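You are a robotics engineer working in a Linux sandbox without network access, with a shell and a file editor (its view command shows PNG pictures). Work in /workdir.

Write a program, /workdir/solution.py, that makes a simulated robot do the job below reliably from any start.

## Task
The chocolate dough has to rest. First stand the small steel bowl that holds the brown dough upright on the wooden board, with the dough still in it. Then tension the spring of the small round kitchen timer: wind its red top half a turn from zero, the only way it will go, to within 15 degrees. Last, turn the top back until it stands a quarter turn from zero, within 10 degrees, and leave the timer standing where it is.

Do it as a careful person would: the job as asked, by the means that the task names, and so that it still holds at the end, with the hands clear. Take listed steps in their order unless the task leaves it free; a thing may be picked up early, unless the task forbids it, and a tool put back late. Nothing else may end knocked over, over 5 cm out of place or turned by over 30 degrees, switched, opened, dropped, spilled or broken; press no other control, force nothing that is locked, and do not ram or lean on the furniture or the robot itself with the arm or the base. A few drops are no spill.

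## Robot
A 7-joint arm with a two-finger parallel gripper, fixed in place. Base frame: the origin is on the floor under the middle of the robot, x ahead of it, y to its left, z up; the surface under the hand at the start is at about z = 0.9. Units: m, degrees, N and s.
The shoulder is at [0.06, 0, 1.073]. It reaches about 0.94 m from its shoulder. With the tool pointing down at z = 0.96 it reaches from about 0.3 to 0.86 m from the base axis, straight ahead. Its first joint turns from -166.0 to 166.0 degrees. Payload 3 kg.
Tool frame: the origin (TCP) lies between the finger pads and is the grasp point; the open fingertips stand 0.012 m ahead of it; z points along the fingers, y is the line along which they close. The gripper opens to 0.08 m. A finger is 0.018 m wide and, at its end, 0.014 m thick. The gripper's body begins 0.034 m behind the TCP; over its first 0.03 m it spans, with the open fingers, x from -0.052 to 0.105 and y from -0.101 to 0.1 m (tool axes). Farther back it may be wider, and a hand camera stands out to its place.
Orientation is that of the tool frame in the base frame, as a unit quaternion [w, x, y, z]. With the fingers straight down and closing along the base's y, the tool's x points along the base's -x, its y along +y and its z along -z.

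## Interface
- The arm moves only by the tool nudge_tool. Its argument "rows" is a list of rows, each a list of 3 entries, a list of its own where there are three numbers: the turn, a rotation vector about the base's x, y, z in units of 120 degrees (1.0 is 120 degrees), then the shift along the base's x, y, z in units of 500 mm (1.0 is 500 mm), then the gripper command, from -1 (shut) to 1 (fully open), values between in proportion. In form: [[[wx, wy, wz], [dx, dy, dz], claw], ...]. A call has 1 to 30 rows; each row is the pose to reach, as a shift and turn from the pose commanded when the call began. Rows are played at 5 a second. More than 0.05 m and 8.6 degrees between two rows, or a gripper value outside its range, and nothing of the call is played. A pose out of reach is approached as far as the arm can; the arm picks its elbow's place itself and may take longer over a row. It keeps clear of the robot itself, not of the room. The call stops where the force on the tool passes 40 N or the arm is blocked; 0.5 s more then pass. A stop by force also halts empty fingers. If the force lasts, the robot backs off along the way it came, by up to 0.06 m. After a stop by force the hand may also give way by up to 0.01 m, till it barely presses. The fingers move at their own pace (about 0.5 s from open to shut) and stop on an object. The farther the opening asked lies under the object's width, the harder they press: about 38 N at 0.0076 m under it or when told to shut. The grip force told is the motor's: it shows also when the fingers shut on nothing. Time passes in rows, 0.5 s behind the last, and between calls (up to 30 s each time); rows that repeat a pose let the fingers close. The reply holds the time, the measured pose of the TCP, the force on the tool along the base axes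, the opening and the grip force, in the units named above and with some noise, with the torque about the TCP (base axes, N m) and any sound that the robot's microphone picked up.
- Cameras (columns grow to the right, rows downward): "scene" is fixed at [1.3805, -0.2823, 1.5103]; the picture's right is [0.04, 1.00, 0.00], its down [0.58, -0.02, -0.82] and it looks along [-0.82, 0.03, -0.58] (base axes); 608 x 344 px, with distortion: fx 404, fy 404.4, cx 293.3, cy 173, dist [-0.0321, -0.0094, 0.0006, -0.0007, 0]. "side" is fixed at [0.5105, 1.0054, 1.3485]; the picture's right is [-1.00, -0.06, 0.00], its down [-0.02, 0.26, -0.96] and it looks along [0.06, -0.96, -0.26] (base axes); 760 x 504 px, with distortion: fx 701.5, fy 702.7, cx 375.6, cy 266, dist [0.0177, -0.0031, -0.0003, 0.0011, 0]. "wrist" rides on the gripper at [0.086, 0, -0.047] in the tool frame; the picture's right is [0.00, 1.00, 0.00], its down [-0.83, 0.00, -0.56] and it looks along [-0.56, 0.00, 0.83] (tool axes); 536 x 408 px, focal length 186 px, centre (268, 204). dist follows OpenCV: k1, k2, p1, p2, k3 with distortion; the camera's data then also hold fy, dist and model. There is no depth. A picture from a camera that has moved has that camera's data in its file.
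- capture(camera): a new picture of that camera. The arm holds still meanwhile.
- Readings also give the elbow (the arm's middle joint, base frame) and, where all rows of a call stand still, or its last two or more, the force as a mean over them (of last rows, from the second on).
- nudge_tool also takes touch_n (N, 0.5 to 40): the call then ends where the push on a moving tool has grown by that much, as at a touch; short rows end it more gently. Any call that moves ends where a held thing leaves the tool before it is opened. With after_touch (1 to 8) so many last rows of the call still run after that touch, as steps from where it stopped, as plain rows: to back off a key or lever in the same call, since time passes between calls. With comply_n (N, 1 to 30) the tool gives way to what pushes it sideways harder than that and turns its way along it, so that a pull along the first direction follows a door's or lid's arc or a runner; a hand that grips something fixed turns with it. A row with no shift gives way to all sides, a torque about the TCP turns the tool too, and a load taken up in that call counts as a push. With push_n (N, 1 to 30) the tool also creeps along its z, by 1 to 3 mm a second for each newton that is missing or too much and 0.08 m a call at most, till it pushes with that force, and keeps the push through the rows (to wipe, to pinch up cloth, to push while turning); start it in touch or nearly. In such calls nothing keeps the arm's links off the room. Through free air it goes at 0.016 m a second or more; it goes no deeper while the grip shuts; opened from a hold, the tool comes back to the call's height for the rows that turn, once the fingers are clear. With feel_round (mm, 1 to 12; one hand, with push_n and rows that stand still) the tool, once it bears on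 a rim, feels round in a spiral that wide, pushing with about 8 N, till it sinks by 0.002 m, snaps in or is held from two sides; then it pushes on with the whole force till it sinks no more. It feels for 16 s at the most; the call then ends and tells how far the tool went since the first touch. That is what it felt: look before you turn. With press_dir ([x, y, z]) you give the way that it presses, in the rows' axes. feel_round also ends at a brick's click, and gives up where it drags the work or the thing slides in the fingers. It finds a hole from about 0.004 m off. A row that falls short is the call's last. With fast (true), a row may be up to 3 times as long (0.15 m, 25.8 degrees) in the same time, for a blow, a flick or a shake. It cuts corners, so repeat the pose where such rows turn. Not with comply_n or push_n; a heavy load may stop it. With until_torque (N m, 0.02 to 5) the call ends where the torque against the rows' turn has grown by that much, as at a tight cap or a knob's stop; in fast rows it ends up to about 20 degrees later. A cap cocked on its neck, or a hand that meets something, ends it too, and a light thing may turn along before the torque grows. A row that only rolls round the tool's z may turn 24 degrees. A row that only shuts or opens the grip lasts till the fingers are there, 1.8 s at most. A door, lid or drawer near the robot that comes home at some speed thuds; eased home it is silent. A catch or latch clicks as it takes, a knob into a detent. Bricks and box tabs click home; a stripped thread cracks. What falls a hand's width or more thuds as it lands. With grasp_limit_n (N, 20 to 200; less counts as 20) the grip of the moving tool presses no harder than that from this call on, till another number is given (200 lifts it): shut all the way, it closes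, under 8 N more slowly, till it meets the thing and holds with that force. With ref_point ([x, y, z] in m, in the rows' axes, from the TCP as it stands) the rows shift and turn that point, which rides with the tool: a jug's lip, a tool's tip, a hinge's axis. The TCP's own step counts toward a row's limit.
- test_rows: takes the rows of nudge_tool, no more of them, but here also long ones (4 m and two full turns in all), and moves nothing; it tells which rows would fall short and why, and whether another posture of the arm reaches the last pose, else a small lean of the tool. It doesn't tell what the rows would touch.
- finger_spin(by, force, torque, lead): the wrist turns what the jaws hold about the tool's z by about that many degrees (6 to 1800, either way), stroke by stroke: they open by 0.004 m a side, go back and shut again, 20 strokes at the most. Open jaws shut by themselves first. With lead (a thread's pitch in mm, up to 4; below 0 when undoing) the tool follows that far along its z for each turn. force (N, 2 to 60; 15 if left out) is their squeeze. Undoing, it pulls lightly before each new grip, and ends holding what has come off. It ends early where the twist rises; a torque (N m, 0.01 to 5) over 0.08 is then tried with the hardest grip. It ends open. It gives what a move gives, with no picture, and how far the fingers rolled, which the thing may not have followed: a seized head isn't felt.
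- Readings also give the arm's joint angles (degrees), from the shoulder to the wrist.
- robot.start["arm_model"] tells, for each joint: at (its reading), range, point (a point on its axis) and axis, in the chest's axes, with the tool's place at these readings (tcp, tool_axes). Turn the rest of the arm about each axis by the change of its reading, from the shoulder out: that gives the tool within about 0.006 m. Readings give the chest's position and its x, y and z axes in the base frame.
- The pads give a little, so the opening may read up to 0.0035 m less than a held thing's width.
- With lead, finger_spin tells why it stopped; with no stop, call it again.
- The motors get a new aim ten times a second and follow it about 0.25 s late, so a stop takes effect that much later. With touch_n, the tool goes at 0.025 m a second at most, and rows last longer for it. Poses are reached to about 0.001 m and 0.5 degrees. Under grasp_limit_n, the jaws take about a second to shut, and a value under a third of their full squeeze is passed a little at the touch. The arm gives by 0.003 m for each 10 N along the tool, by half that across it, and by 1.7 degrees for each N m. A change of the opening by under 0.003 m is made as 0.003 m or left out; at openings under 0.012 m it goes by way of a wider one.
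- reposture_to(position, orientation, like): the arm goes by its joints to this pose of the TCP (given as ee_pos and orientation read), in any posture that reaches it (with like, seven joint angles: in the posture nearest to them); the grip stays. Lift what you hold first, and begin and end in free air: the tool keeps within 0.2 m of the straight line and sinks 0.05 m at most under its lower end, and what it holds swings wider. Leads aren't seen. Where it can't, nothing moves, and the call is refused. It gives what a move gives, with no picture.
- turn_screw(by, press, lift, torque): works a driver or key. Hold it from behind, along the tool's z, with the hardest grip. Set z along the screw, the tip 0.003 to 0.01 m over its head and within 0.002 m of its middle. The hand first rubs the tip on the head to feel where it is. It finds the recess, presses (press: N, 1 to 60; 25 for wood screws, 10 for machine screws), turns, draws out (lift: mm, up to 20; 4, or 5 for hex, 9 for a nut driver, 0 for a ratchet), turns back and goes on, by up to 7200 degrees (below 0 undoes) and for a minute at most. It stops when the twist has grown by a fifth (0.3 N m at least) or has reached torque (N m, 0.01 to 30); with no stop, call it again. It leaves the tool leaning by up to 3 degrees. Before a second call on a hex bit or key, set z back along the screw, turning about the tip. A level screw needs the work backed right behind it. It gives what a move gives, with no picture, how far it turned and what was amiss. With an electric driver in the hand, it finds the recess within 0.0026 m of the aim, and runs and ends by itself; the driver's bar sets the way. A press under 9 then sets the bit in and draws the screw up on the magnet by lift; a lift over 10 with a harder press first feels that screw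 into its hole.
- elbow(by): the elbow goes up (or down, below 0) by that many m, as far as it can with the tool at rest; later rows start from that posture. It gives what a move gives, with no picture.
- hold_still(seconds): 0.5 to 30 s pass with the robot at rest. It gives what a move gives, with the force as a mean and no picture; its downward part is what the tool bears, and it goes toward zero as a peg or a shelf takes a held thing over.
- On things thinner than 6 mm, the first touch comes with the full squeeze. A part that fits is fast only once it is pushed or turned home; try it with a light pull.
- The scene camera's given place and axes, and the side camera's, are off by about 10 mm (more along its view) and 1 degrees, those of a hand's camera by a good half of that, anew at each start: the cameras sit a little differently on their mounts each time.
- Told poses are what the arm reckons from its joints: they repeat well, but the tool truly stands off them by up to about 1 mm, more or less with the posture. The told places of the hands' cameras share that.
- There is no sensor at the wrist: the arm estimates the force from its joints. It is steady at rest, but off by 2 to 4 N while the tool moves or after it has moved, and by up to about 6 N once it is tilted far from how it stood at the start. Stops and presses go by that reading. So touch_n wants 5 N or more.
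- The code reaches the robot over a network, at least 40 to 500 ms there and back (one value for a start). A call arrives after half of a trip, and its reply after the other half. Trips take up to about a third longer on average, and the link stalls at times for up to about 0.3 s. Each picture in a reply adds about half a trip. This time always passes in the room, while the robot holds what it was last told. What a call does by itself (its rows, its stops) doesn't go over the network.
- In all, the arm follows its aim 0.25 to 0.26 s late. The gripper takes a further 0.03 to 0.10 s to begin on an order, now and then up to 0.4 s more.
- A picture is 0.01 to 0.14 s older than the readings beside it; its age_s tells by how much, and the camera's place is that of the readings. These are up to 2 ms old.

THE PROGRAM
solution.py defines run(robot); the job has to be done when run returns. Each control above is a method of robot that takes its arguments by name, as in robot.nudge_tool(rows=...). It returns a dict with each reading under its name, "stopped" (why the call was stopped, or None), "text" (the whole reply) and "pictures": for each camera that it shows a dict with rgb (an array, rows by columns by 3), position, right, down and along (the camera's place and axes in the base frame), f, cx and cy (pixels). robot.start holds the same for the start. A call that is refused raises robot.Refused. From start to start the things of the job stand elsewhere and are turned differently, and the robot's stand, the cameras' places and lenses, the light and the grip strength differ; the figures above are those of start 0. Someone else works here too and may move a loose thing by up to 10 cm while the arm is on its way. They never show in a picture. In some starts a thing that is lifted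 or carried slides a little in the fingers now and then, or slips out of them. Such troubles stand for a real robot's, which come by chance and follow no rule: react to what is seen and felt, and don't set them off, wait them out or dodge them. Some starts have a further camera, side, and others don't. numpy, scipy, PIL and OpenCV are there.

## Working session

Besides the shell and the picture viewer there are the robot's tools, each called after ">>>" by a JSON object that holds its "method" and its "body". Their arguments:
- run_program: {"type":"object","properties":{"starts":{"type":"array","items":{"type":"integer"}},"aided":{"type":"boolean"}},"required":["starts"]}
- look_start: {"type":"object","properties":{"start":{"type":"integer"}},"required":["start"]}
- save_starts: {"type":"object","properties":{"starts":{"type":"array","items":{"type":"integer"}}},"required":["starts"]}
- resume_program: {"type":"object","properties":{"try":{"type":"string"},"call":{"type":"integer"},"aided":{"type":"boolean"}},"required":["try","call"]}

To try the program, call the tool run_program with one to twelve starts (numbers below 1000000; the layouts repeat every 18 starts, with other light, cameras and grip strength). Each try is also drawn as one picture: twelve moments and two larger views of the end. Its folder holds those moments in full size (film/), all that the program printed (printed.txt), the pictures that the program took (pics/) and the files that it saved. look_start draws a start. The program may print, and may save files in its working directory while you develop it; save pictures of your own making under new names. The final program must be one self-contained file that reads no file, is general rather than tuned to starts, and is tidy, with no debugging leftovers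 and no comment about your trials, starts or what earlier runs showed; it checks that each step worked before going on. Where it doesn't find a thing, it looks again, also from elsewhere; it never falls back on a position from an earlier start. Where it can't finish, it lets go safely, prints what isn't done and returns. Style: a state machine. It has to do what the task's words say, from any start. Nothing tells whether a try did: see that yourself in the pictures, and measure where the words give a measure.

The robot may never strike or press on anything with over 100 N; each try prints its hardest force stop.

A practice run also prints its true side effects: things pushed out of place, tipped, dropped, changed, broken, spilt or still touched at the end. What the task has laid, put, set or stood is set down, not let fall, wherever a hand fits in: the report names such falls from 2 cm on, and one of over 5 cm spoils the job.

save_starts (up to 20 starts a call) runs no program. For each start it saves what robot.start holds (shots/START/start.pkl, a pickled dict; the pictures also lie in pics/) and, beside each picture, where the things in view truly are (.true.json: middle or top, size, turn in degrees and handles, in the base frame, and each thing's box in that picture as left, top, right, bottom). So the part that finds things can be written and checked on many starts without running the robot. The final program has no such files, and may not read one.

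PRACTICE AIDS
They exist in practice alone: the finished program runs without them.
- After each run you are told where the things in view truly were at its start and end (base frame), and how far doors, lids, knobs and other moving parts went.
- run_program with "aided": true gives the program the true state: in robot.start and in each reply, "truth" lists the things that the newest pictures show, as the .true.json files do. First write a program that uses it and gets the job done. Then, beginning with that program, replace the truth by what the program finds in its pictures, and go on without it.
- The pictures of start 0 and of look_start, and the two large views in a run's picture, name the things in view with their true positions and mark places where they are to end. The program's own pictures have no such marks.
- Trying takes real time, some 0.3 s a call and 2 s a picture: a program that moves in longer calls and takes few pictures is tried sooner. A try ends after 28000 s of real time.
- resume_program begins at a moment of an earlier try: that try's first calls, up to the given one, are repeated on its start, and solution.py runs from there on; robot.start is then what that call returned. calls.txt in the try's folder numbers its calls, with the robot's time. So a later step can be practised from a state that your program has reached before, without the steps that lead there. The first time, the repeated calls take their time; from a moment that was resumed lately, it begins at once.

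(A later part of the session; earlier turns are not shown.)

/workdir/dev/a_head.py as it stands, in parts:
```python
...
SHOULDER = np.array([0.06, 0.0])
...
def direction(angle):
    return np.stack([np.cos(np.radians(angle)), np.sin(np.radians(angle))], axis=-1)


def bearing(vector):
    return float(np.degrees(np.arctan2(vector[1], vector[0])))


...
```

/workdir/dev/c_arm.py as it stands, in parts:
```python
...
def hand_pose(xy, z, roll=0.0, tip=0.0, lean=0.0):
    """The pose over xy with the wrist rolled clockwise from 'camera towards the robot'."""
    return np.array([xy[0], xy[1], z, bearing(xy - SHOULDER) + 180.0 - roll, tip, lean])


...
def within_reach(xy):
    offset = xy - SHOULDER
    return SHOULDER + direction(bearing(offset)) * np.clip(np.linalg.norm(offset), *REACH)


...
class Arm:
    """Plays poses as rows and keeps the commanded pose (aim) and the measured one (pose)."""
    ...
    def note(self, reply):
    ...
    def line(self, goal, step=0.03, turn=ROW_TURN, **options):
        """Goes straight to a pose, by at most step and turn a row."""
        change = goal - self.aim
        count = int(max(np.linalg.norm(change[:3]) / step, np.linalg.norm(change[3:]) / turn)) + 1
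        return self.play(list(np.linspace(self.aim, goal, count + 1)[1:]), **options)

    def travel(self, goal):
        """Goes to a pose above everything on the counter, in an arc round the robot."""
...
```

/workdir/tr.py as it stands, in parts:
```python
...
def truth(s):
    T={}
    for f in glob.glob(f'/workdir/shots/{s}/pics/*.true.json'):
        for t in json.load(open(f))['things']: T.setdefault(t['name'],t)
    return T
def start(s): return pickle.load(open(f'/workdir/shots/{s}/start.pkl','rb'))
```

```bash
cd /workdir && ls -la . dev runs | head -120 && cat dev/a_head.py
```

```text
.:
total 52
drwxr-xr-x  7 agent agent  4096 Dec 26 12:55 .
drwxr-xr-x 22 root  root   4096 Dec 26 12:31 ..
drwxr-xr-x  2 agent agent  4096 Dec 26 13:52 dev
-rw-r--r--  1 agent agent   396 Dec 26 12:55 geo.py
-rw-r--r--  1 agent agent   601 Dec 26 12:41 mont.py
drwxr-xr-x  2 agent agent  4096 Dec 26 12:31 pics
drwxr-xr-x 46 agent agent  4096 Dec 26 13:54 runs
drwxr-xr-x 20 agent agent  4096 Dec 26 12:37 shots
-rw-r--r--  1 agent agent 11764 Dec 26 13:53 solution.py
drwxr-xr-x  3 agent agent  4096 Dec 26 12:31 start0
-rw-r--r--  1 agent agent   286 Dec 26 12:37 tr.py

dev:
total 64
drwxr-xr-x 2 agent agent 4096 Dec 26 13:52 .
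drwxr-xr-x 7 agent agent 4096 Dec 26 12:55 ..
-rw-r--r-- 1 agent agent 1762 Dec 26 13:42 a_head.py
-rw-r--r-- 1 agent agent 9125 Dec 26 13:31 c_arm.py
-rw-r--r-- 1 agent agent  779 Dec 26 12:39 e1.py
-rw-r--r-- 1 agent agent 1294 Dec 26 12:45 e2.py
-rw-r--r-- 1 agent agent 1317 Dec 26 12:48 e3.py
-rw-r--r-- 1 agent agent  601 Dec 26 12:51 e4.py
-rw-r--r-- 1 agent agent 1110 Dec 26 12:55 e5.py
-rw-r--r-- 1 agent agent 4220 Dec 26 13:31 e6.py
-rw-r--r-- 1 agent agent 1086 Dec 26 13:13 e7.py
-rw-r--r-- 1 agent agent  877 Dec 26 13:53 e8.py
-rw-r--r-- 1 agent agent 2099 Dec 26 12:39 lib.py

runs:
total 184
drwxr-xr-x 46 agent agent 4096 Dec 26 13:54 .
drwxr-xr-x  7 agent agent 4096 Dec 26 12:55 ..
drwxr-xr-x  4 agent agent 4096 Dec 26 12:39 002_start2
drwxr-xr-x  4 agent agent 4096 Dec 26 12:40 003_start2
drwxr-xr-x  4 agent agent 4096 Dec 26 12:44 004_start0
drwxr-xr-x  4 agent agent 4096 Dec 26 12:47 005_start0
drwxr-xr-x  4 agent agent 4096 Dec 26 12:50 006_start0
drwxr-xr-x  4 agent agent 4096 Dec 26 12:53 007_start0
drwxr-xr-x  4 agent agent 4096 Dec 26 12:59 008_start0
drwxr-xr-x  4 agent agent 4096 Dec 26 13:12 009_start1
drwxr-xr-x  4 agent agent 4096 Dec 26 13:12 009_start3
drwxr-xr-x  4 agent agent 4096 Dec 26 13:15 010_start18
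drwxr-xr-x  4 agent agent 4096 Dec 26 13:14 010_start19
drwxr-xr-x  4 agent agent 4096 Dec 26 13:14 010_start20
drwxr-xr-x  4 agent agent 4096 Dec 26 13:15 010_start21
drwxr-xr-x  4 agent agent 4096 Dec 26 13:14 010_start22
drwxr-xr-x  4 agent agent 4096 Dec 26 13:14 010_start23
drwxr-xr-x  4 agent agent 4096 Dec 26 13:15 010_start24
drwxr-xr-x  4 agent agent 4096 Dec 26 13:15 010_start25
drwxr-xr-x  4 agent agent 4096 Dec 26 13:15 010_start26
drwxr-xr-x  4 agent agent 4096 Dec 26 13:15 010_start27
drwxr-xr-x  4 agent agent 4096 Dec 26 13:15 010_start28
drwxr-xr-x  4 agent agent 4096 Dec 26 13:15 010_start29
drwxr-xr-x  4 agent agent 4096 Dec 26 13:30 011_start20
drwxr-xr-x  4 agent agent 4096 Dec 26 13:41 012_start20
drwxr-xr-x  4 agent agent 4096 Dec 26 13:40 012_start36
drwxr-xr-x  4 agent agent 4096 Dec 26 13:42 012_start37
drwxr-xr-x  4 agent agent 4096 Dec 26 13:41 012_start39
drwxr-xr-x  4 agent agent 4096 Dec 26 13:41 012_start40
drwxr-xr-x  4 agent agent 4096 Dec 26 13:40 012_start41
drwxr-xr-x  4 agent agent 4096 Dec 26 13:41 012_start42
drwxr-xr-x  4 agent agent 4096 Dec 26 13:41 012_start43
drwxr-xr-x  4 agent agent 4096 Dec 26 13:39 012_start44
drwxr-xr-x  4 agent agent 4096 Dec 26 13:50 013_start45
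drwxr-xr-x  4 agent agent 4096 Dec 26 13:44 013_start46
drwxr-xr-x  4 agent agent 4096 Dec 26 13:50 013_start47
drwxr-xr-x  4 agent agent 4096 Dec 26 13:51 013_start48
drwxr-xr-x  4 agent agent 4096 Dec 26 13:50 013_start49
drwxr-xr-x  4 agent agent 4096 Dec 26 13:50 013_start50
drwxr-xr-x  4 agent agent 4096 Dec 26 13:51 013_start51
drwxr-xr-x  4 agent agent 4096 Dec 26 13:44 013_start52
drwxr-xr-x  4 agent agent 4096 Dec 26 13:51 013_start53
drwxr-xr-x  4 agent agent 4096 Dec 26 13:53 014_start46
drwxr-xr-x  4 agent agent 4096 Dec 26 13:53 014_start52
drwxr-xr-x  4 agent agent 4096 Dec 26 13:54 015_start46
drwxr-xr-x  4 agent agent 4096 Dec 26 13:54 015_start52
"""Stand the dough bowl on the board, wind the kitchen timer half a turn and turn it back to a quarter.

Lengths are in m and angles in degrees. A pose of the hand is the array
(x, y, z, yaw, tip, lean): the TCP, the heading of the tool's x (the camera's side), and
the tool's turns out of the vertical about its own x and y.
"""
from collections import Counter, namedtuple

import cv2
import numpy as np
from scipy.optimize import minimize
from scipy.spatial.transform import Rotation

# The things.
COUNTER_Z = 0.9
BOARD_SIZE = (0.34, 0.24)
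BOARD_Z = COUNTER_Z + 0.016
BOWL_RADIUS, BOWL_HEIGHT, BOWL_FOOT = 0.1005, 0.089, 0.055
BATTER_RADIUS, BATTER_HEIGHT = 0.119, 0.104
FLANGE = 0.007
TIMER_RADIUS, TIMER_HEIGHT = 0.031, 0.062

# The arm.
SHOULDER = np.array([0.06, 0.0])
REACH = (0.35, 0.80)
ROLLS = (-180.0, 100.0)
FINGERTIP = 0.012
TRAVEL_Z = COUNTER_Z + 0.22
OPEN, HALF_OPEN, SHUT = 1.0, 0.4, -1.0
ROW_TURN, ROWS_A_CALL = 7.5, 22

# Holding the bowl by its wall.
WALL_RADIUS, WALL_DEPTH, WALL_SLOPE = 0.088, 0.025, 10.0
CARRY_RIM_Z = BOARD_Z + 0.023 + BOWL_HEIGHT

# Turning the timer's top.
WOUND, SET = 180.0, 90.0
DIAL_DEPTH = 0.007
PRESS_DEPTH = 0.009
RUN_DOWN = 0.1

Round = namedtuple("Round", "xy top radius")
Board = namedtuple("Board", "xy yaw")


def direction(angle):
    return np.stack([np.cos(np.radians(angle)), np.sin(np.radians(angle))], axis=-1)


def bearing(vector):
    return float(np.degrees(np.arctan2(vector[1], vector[0])))


def wrap(angle, period=360.0):
    return (angle + period / 2) % period - period / 2


def distance(a, b):
    return float(np.linalg.norm(np.asarray(a) - b))


def at_height(xy, z):
    xy = np.asarray(xy, float)
    return np.concatenate([xy, np.broadcast_to(z, xy.shape[:-1])[..., None]], axis=-1)
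```

```bash
cd /workdir && cat dev/c_arm.py
```

```text
# ---------------------------------------------------------------- poses and clearance

FLIP = Rotation.from_euler("x", 180, degrees=True)


def orientation(pose):
    return FLIP * Rotation.from_euler("ZXY", [-pose[3], pose[4], pose[5]], degrees=True)


def hand_pose(xy, z, roll=0.0, tip=0.0, lean=0.0):
    """The pose over xy with the wrist rolled clockwise from 'camera towards the robot'."""
    return np.array([xy[0], xy[1], z, bearing(xy - SHOULDER) + 180.0 - roll, tip, lean])


def roll_for(xy, yaw):
    """The roll within the wrist's range that comes nearest to this yaw of the hand over xy."""
    middle = np.mean(ROLLS)
    return float(np.clip(middle + wrap(bearing(xy - SHOULDER) + 180.0 - yaw - middle), *ROLLS))


def changed(pose, z=None, dz=0.0, turn=0.0):
    """The pose at another height, or turned clockwise as seen from above."""
    pose = np.array(pose)
    pose[2] = pose[2] + dz if z is None else z
    pose[3] -= turn
    return pose


def withdrawn(pose, by):
    """The pose drawn back along the fingers."""
    return pose - np.r_[orientation(pose).apply([0, 0, by]), 0, 0, 0]


def within_reach(xy):
    offset = xy - SHOULDER
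    return SHOULDER + direction(bearing(offset)) * np.clip(np.linalg.norm(offset), *REACH)


def box_points(*spans):
    axes = [np.linspace(low, high, int((high - low) / 0.012) + 2) for low, high in spans]
    return np.stack(np.meshgrid(*axes), axis=-1).reshape(-1, 3)


HAND_POINTS = np.vstack([
    box_points((-0.034, 0.034), (-0.102, 0.102), (-0.064, -0.034)),  # body
    box_points((-0.052, 0.105), (-0.028, 0.028), (-0.064, -0.034)),  # camera and back block
    box_points((-0.011, 0.011), (-0.064, 0.064), (-0.034, FINGERTIP)),  # open fingers
])


def hand_clearance(pose, obstacles):
    """The least distance between the hand and the obstacles, taken as upright cylinders."""
    points = orientation(pose).apply(HAND_POINTS) + pose[:3]
    gaps = [1.0]
    for thing in obstacles:
        beside = np.linalg.norm(points[:, :2] - thing.xy, axis=1) - thing.radius
        above = points[:, 2] - thing.top
        gaps.append(np.hypot(np.maximum(beside, 0), np.maximum(above, 0)).min())
    return float(min(gaps))


def bowl_clearance(xy, obstacles):
    return min([distance(xy, thing.xy) - thing.radius - BOWL_RADIUS for thing in obstacles] + [1.0])


def wall_pose(xy, rim_z, facing, sag=0.0):
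    """The pose that holds the wall of a bowl at xy; facing is the heading from the hand to its middle."""
    return np.r_[xy - WALL_RADIUS * direction(facing), rim_z - WALL_DEPTH, facing + 270.0, WALL_SLOPE + sag, 0.0]


def choose_facing(xy, rim_z, obstacles):
    """The side from which to hold a bowl at xy: in reach, clear, and as near the robot's side as can be."""
    def cost(swing):
        pose = wall_pose(xy, rim_z, ahead + swing)
        out_of_reach = distance(pose[:2], within_reach(pose[:2]))
        crowded = max(0.0, 0.02 - hand_clearance(pose, obstacles))
        return abs(swing) + 4000 * out_of_reach + 8000 * crowded

    ahead = bearing(xy - SHOULDER)
    return ahead + min(np.arange(-80.0, 61.0, 10.0), key=cost)


def choose_spot(board, obstacles):
    """The place for the bowl: the board's middle, or the nearest place on it that leaves room."""
    slack = np.array(BOARD_SIZE) / 2 - BOWL_FOOT - 0.02
    axes = direction(np.array([board.yaw, board.yaw + 90.0]))
    spots = [board.xy + (slack * (a, b)) @ axes
             for a in np.linspace(-1, 1, 13) for b in np.linspace(-1, 1, 9)]
    return min(spots, key=lambda xy: distance(xy, board.xy)
               + 5 * max(0.0, 0.04 - bowl_clearance(xy, obstacles)))


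def board_margin(board, xy):
    """How far the foot of a bowl at xy lies inside the board's edges."""
    local = direction(np.array([board.yaw, board.yaw + 90.0])) @ (xy - board.xy)
    return float(np.min(np.array(BOARD_SIZE) / 2 - np.abs(local)) - BOWL_FOOT)


def carry_path(start, goal, facings, sag, obstacles):
    """Poses that take the bowl from start to goal: low and round the obstacles, or else over them."""
    length = distance(start, goal)
    parts = np.linspace(0, 1, int(length / 0.012) + int(abs(facings[1] - facings[0]) / 4) + 3)
    parts = parts * parts * (3 - 2 * parts)
    aside = direction(bearing(goal - start) + 90.0)

    def path(bulge, rim_z):
        places = [start + (goal - start) * s + aside * bulge * np.sin(np.pi * s) for s in parts]
        return places, [wall_pose(xy, rim_z, np.interp(s, (0, 1), facings), sag) for xy, s in zip(places, parts)]

    wanted = min(0.035, *(bowl_clearance(xy, obstacles) - 0.003 for xy in (start, goal)))
    for bulge in sorted(np.arange(-6, 7) * 0.025, key=abs):
        places, poses = path(bulge, CARRY_RIM_Z)
        if (min(bowl_clearance(xy, obstacles) for xy in places) >= wanted
                and min(hand_clearance(pose, obstacles) for pose in poses) >= 0.012):
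            return poses
    return path(0.0, max(thing.top for thing in obstacles) + BOWL_HEIGHT + 0.025)[1]


def choose_swing(timer, obstacles):
    """The lean, and the first and last roll, between which the hand can turn freely on the timer."""
    rolls = np.arange(ROLLS[0] + 15, ROLLS[1] - 9, 2.5)
    for margin, least in ((0.014, 45.0), (0.009, 30.0), (0.005, 15.0)):
        for lean in (0.0, -10.0, -15.0, -20.0):
            free = [hand_clearance(hand_pose(timer.xy, timer.top - DIAL_DEPTH, roll, lean=lean), obstacles)
                    >= margin for roll in rolls]
            edges = np.flatnonzero(np.diff(np.r_[0, free, 0])).reshape(-1, 2)
            spans = [(rolls[first], rolls[behind - 1]) for first, behind in edges]
            first, last = max(spans, key=lambda span: span[1] - span[0], default=(0.0, 0.0))
            if last - first >= least:
                return lean, first, last
    return None


# ---------------------------------------------------------------- the arm

class Arm:
    """Plays poses as rows and keeps the commanded pose (aim) and the measured one (pose)."""

    def __init__(self, robot):
        self.robot = robot
        self.claw = OPEN
        start = robot.start
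        self.aim = hand_pose(np.array(start["ee_pos"][:2]), 0.0, roll=start["joint angles"][6])
        self.note(start)
        self.aim = self.pose

    def note(self, reply):
        w, x, y, z = reply["orientation"]
        back, tip, lean = (FLIP.inv() * Rotation.from_quat([x, y, z, w])).as_euler("ZXY", degrees=True)
        self.pose = np.r_[reply["ee_pos"], self.aim[3] + wrap(-back - self.aim[3]), tip, lean]
        self.force = np.array(reply["contact_force"])
        self.opening = reply["opening"]
        self.time = reply["t"]
        self.reply = reply

    def play(self, poses, pressing=False, **options):
        """Goes through the poses; tells whether the hand got to the last one."""
        for first in range(0, len(poses), ROWS_A_CALL):
            batch = poses[first:first + ROWS_A_CALL]
            undo = orientation(self.aim).inv()
            rows = [[((orientation(pose) * undo).as_rotvec(degrees=True) / 120).tolist(),
                     ((pose[:3] - self.aim[:3]) / 0.5).tolist(), self.claw] for pose in batch]
            reply = self.robot.nudge_tool(rows=rows, **options)
            self.aim = np.array(batch[-1])
            self.note(reply)
            miss = self.pose - self.aim
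            short = np.linalg.norm(miss[:3]) > (0.02 if pressing else 0.008) or np.abs(miss[3:]).max() > 4
            if reply["stopped"] or short:
                self.aim = self.pose
                return False
        return True

    def line(self, goal, step=0.03, turn=ROW_TURN, **options):
        """Goes straight to a pose, by at most step and turn a row."""
        change = goal - self.aim
        count = int(max(np.linalg.norm(change[:3]) / step, np.linalg.norm(change[3:]) / turn)) + 1
        return self.play(list(np.linspace(self.aim, goal, count + 1)[1:]), **options)

    def travel(self, goal):
        """Goes to a pose above everything on the counter, in an arc round the robot."""
        if self.aim[2] < TRAVEL_Z - 0.005 and not self.line(changed(self.aim, z=TRAVEL_Z)):
            return False
        ends = [np.r_[bearing(pose[:2] - SHOULDER), distance(pose[:2], SHOULDER), pose[2:]]
                for pose in (self.aim, changed(goal, z=max(goal[2], TRAVEL_Z)))]
        change = ends[1] - ends[0]
        arc = np.radians(change[0]) * max(ends[0][1], ends[1][1])
        count = int(max(np.linalg.norm([arc, *change[1:3]]) / 0.04, np.linalg.norm(change[3:]) / ROW_TURN)) + 1
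        poses = [np.r_[SHOULDER + direction(p[0]) * p[1], p[2:]] for p in np.linspace(*ends, count + 1)[1:]]
        return self.play(poses) and (goal[2] >= TRAVEL_Z or self.line(goal, step=0.025))

    def grip(self, claw):
        self.claw = claw
        return self.play([self.aim] * 4)

    def rest(self, seconds=0.5):
        """Holds still and gives the mean upward force on the tool."""
        self.note(self.robot.hold_still(seconds=seconds))
        return self.force[2]

    def look(self, camera="wrist"):
        return self.robot.capture(camera=camera)["pictures"][camera]
```

```bash
cd /workdir && cat dev/e6.py && cat dev/e8.py && cat tr.py geo.py mont.py
```

```text
import pickle
def run(robot):
    a=Arm(robot); T={t['name']:t for t in robot.start['truth']}; log=[]
    def cap(tag,cam='wrist'):
        r=robot.capture(camera=cam)
        for t in r['truth']: T[t['name']]=t
        log.append(dict(tag=tag,pic=r['pictures'][cam],truth=dict(T),pose=a.pose,reply=a.reply))
    def chk(ok,tag):
        if not ok: print('STOP',tag,a.reply['stopped'],a.pose.round(3),a.reply['joint angles'])
    for cam,p in robot.start['pictures'].items(): log.append(dict(tag='start_'+cam,pic=p,truth=dict(T),pose=a.pose))
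    xy=lambda n:np.array(T[n]['centre'][:2])
    obs=lambda:[Round(xy('medium steel bowl'),1.004,BATTER_RADIUS),Round(xy('dial'),.962,TIMER_RADIUS)]
    B='small steel bowl'; W='wooden pastry board'
    chk(a.travel(hand_pose(within_reach(xy(W)),1.3)),'ov'); cap('over_board')
    u=direction(bearing(xy(B)-SHOULDER))
    chk(a.travel(hand_pose(within_reach(xy(B)-.15*u),1.22)),'ob'); cap('over_bowl')
    for _ in range(3):
        c=xy(B); top=T[B]['foot_top_z'][1]; f=choose_facing(c,top,obs()); g=wall_pose(c,top,f); a.claw=HALF_OPEN
        chk(a.travel(withdrawn(g,.08)),'pre'); cap('pre')
        if distance(c,xy(B))<.004: break
        print('bowl moved',c,xy(B))
    chk(a.line(g,step=.012,touch_n=10),'down'); cap('at'); f0=a.rest()
    a.grip(SHUT); cap('shut'); t0=T[B]['tilt']
    chk(a.line(wall_pose(c,CARRY_RIM_Z,f),step=.005),'lift')
    for _ in range(2):
        sag=max(0,np.degrees((a.opening-.003)/.018)); chk(a.line(wall_pose(c,CARRY_RIM_Z,f,sag),turn=3),'level')
    f1=a.rest(); cap('lifted')
    print('tilt',t0,T[B]['tilt'],'op',a.opening,'w',round(f1-f0,1),a.reply['finger_force'],T[B]['centre'][2])
    spot=choose_spot(Board(xy(W),T[W]['yaw']+90),obs()); f2=choose_facing(spot,1.005,obs())
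    chk(a.play(carry_path(c,spot,(f,f2),sag,obs())),'carry'); f1=a.rest(); cap('carried'); cap('carried_scene','scene')
    print('tilt',T[B]['tilt'],'op',a.opening,'w',round(f1-f0,1),'swing',round(f2-bearing(spot-SHOULDER)),(xy(B)-spot).round(3),T[B]['centre'][2])
    ok=a.line(wall_pose(spot,BOARD_Z+BOWL_HEIGHT-.01,f2),step=.002,turn=1,touch_n=10); f1=a.rest(); cap('down')
    print('down',ok,a.pose[2],round(f1-f0,1),T[B]['tilt'])
    a.grip(HALF_OPEN); chk(a.line(withdrawn(a.aim,.08),step=.015),'up'); cap('placed')
    a.claw=OPEN
    chk(a.travel(hand_pose(within_reach(spot),1.25,roll=-45)),'chk'); cap('placed2')
    for _ in range(3):
        t=xy('dial'); r=roll_for(t,bearing(xy('medium steel bowl')-t)+90); r=ROLLS[0]+min((r-ROLLS[0])%180,100)
        chk(a.travel(hand_pose(t,1.12,r+180)),'t1'); cap('timer1')
        chk(a.travel(hand_pose(t,1.12,r)),'t2'); cap('timer2')
        if distance(t,xy('dial'))<.004: break
        print('timer moved',t,xy('dial'))
    def around(tag):
        t=xy('dial'); a.line(changed(a.aim,z=1.03)); a.grip(SHUT)
        chk(a.line(hand_pose(t,1.03,ROLLS[0])),'low'); chk(a.line(hand_pose(t,.985,ROLLS[0]),step=.015),'low')
        for r in np.linspace(*ROLLS,5):
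            chk(a.line(hand_pose(t,.985,r)),'low'); cap(tag)
    around('low0')
    t=xy('dial'); timer=Round(t,.962,TIMER_RADIUS)
    ob=[obs()[0],Round(xy(B),1.005,BOWL_RADIUS)]
    lean,r0,r1=choose_swing(timer,ob); print('swing',lean,r0,r1)
    for total in (180,-90):
        n=int(np.ceil(abs(total)/(r1-r0))); by=total/n; mid=(r0+r1)/2
        p=hand_pose(xy('dial'),.955,mid-by/2,lean=lean)
        a.line(changed(a.aim,z=1.04)); chk(a.line(changed(p,z=1.04)),'above'); a.grip(OPEN); cap('above')
        chk(a.line(p,step=.01,touch_n=10),'onto')
        for k in range(n):
            chk(a.line(p),'back'); cap('stroke'); f0=a.rest(); a.grip(SHUT); op=a.opening
            chk(a.line(changed(p,dz=-PRESS_DEPTH),step=.004,pressing=True),'press'); f1=a.rest(); y0=a.pose[3]; z0=a.pose[2]
            chk(a.line(changed(p,dz=-PRESS_DEPTH,turn=by),turn=6,pressing=True),'turn'); f2=a.rest(); y1=a.pose[3]; z1=a.pose[2]
            chk(a.line(changed(p,turn=by),step=.004),'unpress'); a.grip(OPEN); cap('stroked')
        print(' F',round(f1-f0,1),round(f2-f0,1),'dz',round(z1-z0,4),T['dial']['now'],T['kitchen timer']['yaw'])
        around(f'low{total}')
    a.travel(changed(a.aim,z=1.2))
    pickle.dump(log,open('log.pkl','wb'))
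def run(robot):
    a=Arm(robot); T={t['name']:t for t in robot.start['truth']}
    def sh(tag,r): print(tag,r['t'],r['ee_pos'],r['joint angles'],r['elbow'],r['stopped'],[l for l in r['text'].split('\n') if not l.startswith(('t:','ee_pos','orient','contact_f','moment','opening','finger_f','joint','elbow:','chest'))])
    sh('start',robot.start)
    g=hand_pose(within_reach(np.array(T['wooden pastry board']['centre'][:2])),1.3)
    r=robot.elbow(by=.2); a.note(r); sh('elbow',r)
    p=g.copy(); p[2]=a.aim[2]; p[3]=a.aim[3]
    print(a.travel(p)); sh('over',a.reply)
    r=robot.elbow(by=.2); a.note(r); sh('elbow',r)
    print(a.travel(g)); sh('rolled',a.reply)
    r=robot.elbow(by=.2); a.note(r); sh('elbow',r)
    for roll in (-180,100,-180,100):
        print(a.travel(hand_pose(g[:2],1.05,roll))); sh('roll',a.reply)
    r=robot.elbow(by=.2); a.note(r); sh('elbow',r)
import json,glob,pickle,numpy as np
def truth(s):
    T={}
    for f in glob.glob(f'/workdir/shots/{s}/pics/*.true.json'):
        for t in json.load(open(f))['things']: T.setdefault(t['name'],t)
    return T
def start(s): return pickle.load(open(f'/workdir/shots/{s}/start.pkl','rb'))
import numpy as np, cv2
def rays(P,uv):
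    uv=np.asarray(uv,float).reshape(-1,1,2)
    K=np.array([[P['f'],0,P['cx']],[0,P.get('fy',P['f']),P['cy']],[0,0,1]])
    n=cv2.undistortPoints(uv,K,np.array(P.get('dist',np.zeros(5)),float)).reshape(-1,2)
    return n[:,:1]*P['right']+n[:,1:]*P['down']+P['along']
def hit(P,uv,z):
    d=rays(P,uv); return P['position']+d*((z-P['position'][2])/d[:,2:])
import sys
from PIL import Image, ImageDraw
def mont(files,out,cols=3,scale=1.0):
    ims=[Image.open(f).convert('RGB') for f in files]
    w=int(max(i.width for i in ims)*scale);h=int(max(i.height for i in ims)*scale)
    M=Image.new('RGB',(w*cols,h*((len(ims)+cols-1)//cols)))
    for k,i in enumerate(ims):
        i=i.resize((int(i.width*scale),int(i.height*scale)),Image.LANCZOS)
        ImageDraw.Draw(i).text((3,3),files[k][-42:],fill=(0,255,0))
        M.paste(i,(k%cols*w,k//cols*h))
    M.save(out)
if __name__=='__main__': mont(sys.argv[4:],sys.argv[1],int(sys.argv[2]),float(sys.argv[3]))
```

```bash
cd /workdir && cat runs/014_start46/printed.txt | cut -c1-500; echo; cat runs/015_start46/printed.txt | cut -c1-500; echo; cat runs/015_start52/printed.txt | cut -c1-500; python3 -c "
import tr,numpy as np
for s in range(18):
    S=tr.start(s); T=tr.truth(s)
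    p=S['ee_pos']; print(s, np.round(p,2), round(np.degrees(np.arctan2(p[1],p[0]-.06))), S['joint angles'], 'B',np.round(T['wooden pastry board']['centre'][:2],2), 'b',np.round(T['small steel bowl']['centre'][:2],2) if 'small steel bowl' in T else None,'t',np.round(T['dial']['centre'][:2],2) if 'dial' in T else None, list(S['pictures']))
print(tr.start(10)['arm_model'])
"
```

```text
[48.6, -48.6, 52.3, 135.2, 36.9, 81.6, 82.9] [-0.1238, -0.1089, 1.32] [-1.10e-01  3.70e-01  1.12e+00  1.80e+02  0.00e+00  0.00e+00]
REF it found no way there; nothing moved

start 0.0 [-0.114, 0.3705, 1.1217] [48.6, -48.6, 52.3, 135.2, 36.9, 81.6, 82.9] [-0.1238, -0.1089, 1.32] None []
elbow 0.9 [-0.114, 0.3705, 1.1217] [48.6, -48.5, 52.3, 135.2, 36.9, 81.6, 82.9] [-0.1238, -0.1089, 1.32] None ['out of reach, approached as far as the arm can: row 1']
False
over 3.7 [-0.0208, 0.4816, 1.1222] [-7.1, -84.7, 59.0, 117.6, 69.4, 114.5, 49.3] [-0.2391, 0.109, 1.145] None ["out of reach, approached as far as the arm can: row 5 (row 5: the arm would meet the robot's body; short by 0.017 m and 0.0 degrees)"]
elbow 4.6 [-0.021, 0.4814, 1.1221] [-7.0, -84.7, 58.9, 117.7, 69.4, 114.4, 49.3] [-0.2402, 0.1081, 1.1439] None ['out of reach, approached as far as the arm can: row 1']
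False
rolled 5.4 [-0.0209, 0.4814, 1.128] [-7.0, -83.8, 58.7, 117.0, 68.7, 114.3, 46.6] [-0.239, 0.1081, 1.15] None ["out of reach, approached as far as the arm can: row 1 (row 1: the arm would meet the robot's body; short by 0.007 m and 4.0 degrees)"]
elbow 6.3 [-0.0209, 0.4815, 1.1279] [-7.0, -83.8, 58.7, 117.1, 68.7, 114.3, 46.7] [-0.239, 0.1081, 1.15] None ['out of reach, approached as far as the arm can: row 1']
False
roll 7.1 [-0.0204, 0.4829, 1.1276] [-6.8, -83.1, 59.1, 116.9, 68.3, 113.7, 42.6] [-0.2381, 0.1071, 1.153] None ["out of reach, approached as far as the arm can: row 1 (row 1: the arm would meet the robot's body; short by 0.0 m and 3.0 degrees)"]
False
roll 7.9 [-0.0191, 0.4828, 1.127] [-6.9, -83.2, 59.1, 117.0, 68.4, 113.6, 43.3] [-0.2381, 0.1081, 1.1531] None ["out of reach, approached as far as the arm can: row 1 (row 1: the arm would meet the robot's body; short by 0.007 m and 4.0 degrees)"]
False
roll 8.7 [-0.0194, 0.4829, 1.1268] [-6.7, -82.9, 59.3, 117.1, 68.2, 113.3, 41.5] [-0.2382, 0.1069, 1.1541] None ["out of reach, approached as far as the arm can: row 1 (row 1: the arm would meet the robot's body; short by 0.0 m and 6.0 degrees)"]
False
roll 9.5 [-0.0184, 0.4839, 1.1268] [-7.0, -82.9, 59.3, 116.9, 68.3, 113.3, 42.0] [-0.237, 0.108, 1.154] None ["out of reach, approached as far as the arm can: row 1 (row 1: the arm would meet the robot's body; short by 0.007 m and 5.0 degrees)"]
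elbow 10.4 [-0.0185, 0.4839, 1.1268] [-7.0, -82.9, 59.3, 116.9, 68.3, 113.3, 42.0] [-0.237, 0.108, 1.154] None ['out of reach, approached as far as the arm can: row 1']

start 0.0 [-0.2499, 0.5008, 1.1425] [11.4, -52.8, 79.6, 97.8, 51.8, 93.4, 88.9] [-0.1941, 0.0308, 1.2761] None []
elbow 1.0 [-0.2499, 0.5008, 1.1424] [11.4, -52.8, 79.6, 97.8, 51.8, 93.4, 88.9] [-0.1941, 0.0308, 1.2761] None ['out of reach, approached as far as the arm can: row 1']
False
over 3.9 [-0.0284, 0.4475, 1.1425] [-6.6, -89.6, 52.9, 120.3, 68.8, 121.1, 47.0] [-0.246, 0.1019, 1.1249] None ["out of reach, approached as far as the arm can: row 7 (row 7: the arm would meet the robot's body; short by 0.022 m and 0.0 degrees)"]
elbow 5.0 [-0.0286, 0.4477, 1.1425] [-6.7, -89.6, 52.9, 120.2, 68.8, 121.2, 47.0] [-0.246, 0.1019, 1.1249] None ['out of reach, approached as far as the arm can: row 1']
False
rolled 6.0 [-0.0286, 0.4477, 1.1425] [-6.6, -89.6, 52.9, 120.2, 68.8, 121.2, 47.0] [-0.246, 0.1019, 1.1249] None ["out of reach, approached as far as the arm can: row 1 (row 1: the arm would meet the robot's body; short by 0.013 m and 7.0 degrees)"]
elbow 7.1 [-0.0286, 0.4477, 1.1425] [-6.7, -89.6, 52.9, 120.2, 68.8, 121.2, 47.0] [-0.246, 0.1019, 1.1249] None ['out of reach, approached as far as the arm can: row 1']
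False
roll 8.0 [-0.0286, 0.4477, 1.1425] [-6.6, -89.6, 52.9, 120.2, 68.8, 121.2, 47.0] [-0.246, 0.1019, 1.1249] None ["out of reach, approached as far as the arm can: row 1 (row 1: the arm would meet the robot's body; short by 0.002 m and 7.0 degrees)"]
False
roll 9.0 [-0.0286, 0.4477, 1.1425] [-6.6, -89.6, 52.9, 120.2, 68.8, 121.2, 47.0] [-0.246, 0.1019, 1.1249] None ["out of reach, approached as far as the arm can: row 1 (row 1: the arm would meet the robot's body; short by 0.03 m and 2.0 degrees)"]
False
roll 9.9 [-0.0286, 0.4477, 1.1425] [-6.6, -89.6, 52.9, 120.2, 68.8, 121.2, 47.0] [-0.246, 0.1019, 1.1249] None ["out of reach, approached as far as the arm can: row 1 (row 1: the arm would meet the robot's body; short by 0.002 m and 7.0 degrees)"]
False
roll 10.9 [-0.0286, 0.4477, 1.1425] [-6.6, -89.6, 52.9, 120.2, 68.8, 121.2, 47.0] [-0.246, 0.1019, 1.1249] None ["out of reach, approached as far as the arm can: row 1 (row 1: the arm would meet the robot's body; short by 0.03 m and 2.0 degrees)"]
elbow 12.1 [-0.0286, 0.4477, 1.1425] [-6.6, -89.6, 52.9, 120.2, 68.8, 121.2, 47.0] [-0.246, 0.1019, 1.1249] None ['out of reach, approached as far as the arm can: row 1']
0 [ 0.45 -0.18  1.15] -25 [-22.0, -23.1, -2.7, 131.1, -1.1, 72.0, -24.2] B [ 0.49 -0.09] b [ 0.92 -0.16] t [ 0.38 -0.5 ] ['scene', 'wrist', 'side']
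1 [0.   0.48 1.13] 97 [49.2, -19.2, 42.7, 124.0, 13.8, 70.9, 85.7] B [0.07 0.42] b [0.16 0.82] t [0.35 0.44] ['scene', 'wrist', 'side']
2 [ 0.46 -0.08  1.12] -12 [-10.1, -26.4, -1.4, 138.5, -0.6, 67.8, -10.9] B [0.47 0.03] b [ 0.87 -0.06] t [ 0.48 -0.21] ['scene', 'wrist', 'side']
3 [0.23 0.43 1.19] 68 [73.0, -18.3, -3.9, 121.1, -1.3, 77.1, 69.5] B [0.27 0.29] b [0.69 0.54] t [0.6  0.06] ['scene', 'wrist', 'side']
4 [0.12 0.4  1.2 ] 82 [74.9, -27.8, 5.7, 127.4, 2.7, 80.2, 79.5] B [0.07 0.48] b [0.11 0.82] t [0.45 0.43] ['scene', 'wrist', 'side']
5 [0.43 0.35 1.17] 43 [42.6, -9.3, 0.3, 114.6, 0.1, 74.8, 42.9] B [0.38 0.34] b [0.69 0.54] t [0.53 0.05] ['scene', 'wrist', 'side']
6 [0.29 0.44 1.2 ] 62 [60.4, -11.3, 1.8, 113.0, 0.4, 78.3, 62.1] B [0.22 0.35] b [0.69 0.54] t [0.6  0.05] ['scene', 'wrist', 'side']
7 [0.3  0.31 1.17] 53 [54.4, -30.2, -1.1, 133.9, -0.5, 76.4, 53.6] B [0.17 0.39] b [0.66 0.57] t [0.44 0.06] ['scene', 'wrist', 'side']
8 [0.3  0.43 1.13] 61 [60.4, -12.4, 0.1, 123.7, 0.1, 68.8, 60.6] B [0.02 0.47] b [0.11 0.87] t [0.48 0.35] ['scene', 'wrist', 'side']
9 [0.14 0.38 1.16] 78 [75.0, -30.8, 2.4, 136.3, 1.4, 74.5, 76.8] B [0.31 0.36] b [0.66 0.57] t [0.45 0.08] ['scene', 'wrist', 'side']
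10 [-0.25  0.5   1.14] 122 [12.0, -51.9, 80.4, 98.4, 51.0, 92.2, 89.4] B [-0.01  0.49] b [0.06 0.87] t [0.24 0.49] ['scene', 'wrist', 'side']
11 [0.27 0.34 1.19] 58 [55.0, -28.9, 2.0, 129.5, 1.0, 79.4, 56.6] B [0.31 0.36] b [0.66 0.57] t [0.53 0.02] ['scene', 'wrist', 'side']
12 [0.21 0.38 1.12] 69 [68.3, -27.1, 0.4, 138.5, 0.3, 68.6, 68.7] B [0.02 0.41] b [0.11 0.87] t [0.52 0.58] ['scene', 'wrist', 'side']
13 [ 0.33 -0.26  1.13] -44 [-31.8, -34.4, -10.6, 141.8, -6.2, 72.3, -38.6] B [ 0.46 -0.08] b [ 0.92 -0.16] t [ 0.4  -0.59] ['scene', 'wrist', 'side']
14 [0.25 0.5  1.19] 69 [68.5, -5.0, 0.6, 106.8, 0.0, 78.1, 69.1] B [0.02 0.47] b [0.06 0.87] t [0.45 0.5 ] ['scene', 'wrist', 'side']
15 [0.35 0.27 1.16] 43 [39.8, -29.7, 2.3, 134.9, 1.2, 74.8, 41.4] B [0.07 0.47] b [0.16 0.87] t [0.33 0.46] ['scene', 'wrist', 'side']
16 [0.37 0.3  1.15] 44 [43.0, -22.2, 0.8, 130.6, 0.4, 71.6, 43.7] B [0.02 0.42] b [0.11 0.82] t [0.37 0.41] ['scene', 'wrist', 'side']
17 [-0.22  0.35  1.16] 129 [73.7, -31.3, 45.3, 126.8, 22.3, 77.3, 109.5] B [0.02 0.42] b [0.11 0.82] t [0.26 0.44] ['scene', 'wrist', 'side']
{'at': [11.96, -51.95, 80.44, 98.44, 50.99, 92.19, 89.41], 'range': [[-164.0, 164.0], [-99.0, 99.0], [-164.0, 164.0], [6.0, 174.0], [-164.0, 164.0], [-33.0, 179.0], [-209.0, 119.0]], 'point': [[0.06, 0.0, 0.0], [0.06, 0.0, 0.0], [-0.1834, -0.0516, 0.1948], [-0.192, 0.0298, 0.2056], [-0.2523, 0.4121, 0.2723], [-0.2523, 0.4121, 0.2723], [-0.2514, 0.5001, 0.1654]], 'axis': [[0.0, 0.0, 1.0], [-0.2072, 0.9783, 0.0], [-0.7704, -0.1632, 0.6164], [-0.629, 0.0364, -0.7765], [0.0099, 0.9992, 0.0388], [-1.0, 0.01, -0.0002], [0.0002, 0.0006, -1.0]], 'slides': [False, False, False, False, False, False, False], 'tcp': [-0.2514, 0.5002, 0.0654], 'tool_axes': [[-1.0, -0.0004, -0.0002], [-0.0004, 1.0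, 0.0006], [0.0002, 0.0006, -1.0]]}
```

View /workdir/start0/pics/000_scene.png

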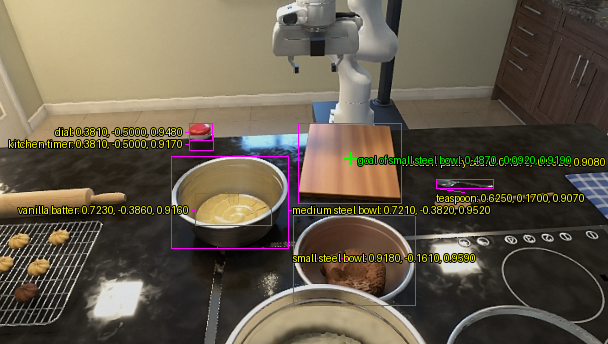

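```bash
cd /workdir && cat > dev/e9.py <<'EOF'
def run(robot):
    a=Arm(robot); T={t['name']:t for t in robot.start['truth']}
    def sh(tag,r): print(tag,np.round(r['ee_pos'],2),np.round(r['joint angles']),np.round(r['elbow'],2),[l[-70:] for l in r['text'].split('\n') if not l.startswith(('t:','ee_pos','orient','contact_f','moment','opening','finger_f','joint','elbow:','chest'))])
    sh('start',robot.start)
    p=a.aim.copy()
    for roll in (60,0,-45):
        a.line(hand_pose(p[:2],p[2],roll)); sh(f'roll{roll}',a.reply)
    r=robot.elbow(by=.05); a.note(r); sh('elbow',r)
    h=bearing(p[:2]-SHOULDER)
    a.line(hand_pose(SHOULDER+direction(h)*.6,1.2,-45)); sh('out',a.reply)
    r=robot.elbow(by=.05); a.note(r); sh('elbow',r)
    for like in ([h,0,0,100,0,80,-45],None):
        try:
            kw=dict(like=like) if like else {}
            r=robot.reposture_to(position=a.reply['ee_pos'],orientation=a.reply['orientation'],**kw); a.note(r); sh('repo',r)
        except robot.Refused as e: print('REF',e)
    g=hand_pose(within_reach(np.array(T['wooden pastry board']['centre'][:2])),1.3)
    print(a.travel(g)); sh('over',a.reply)
EOF
cat dev/a_head.py dev/c_arm.py dev/e9.py > solution.py
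```

```text
(no output)
```

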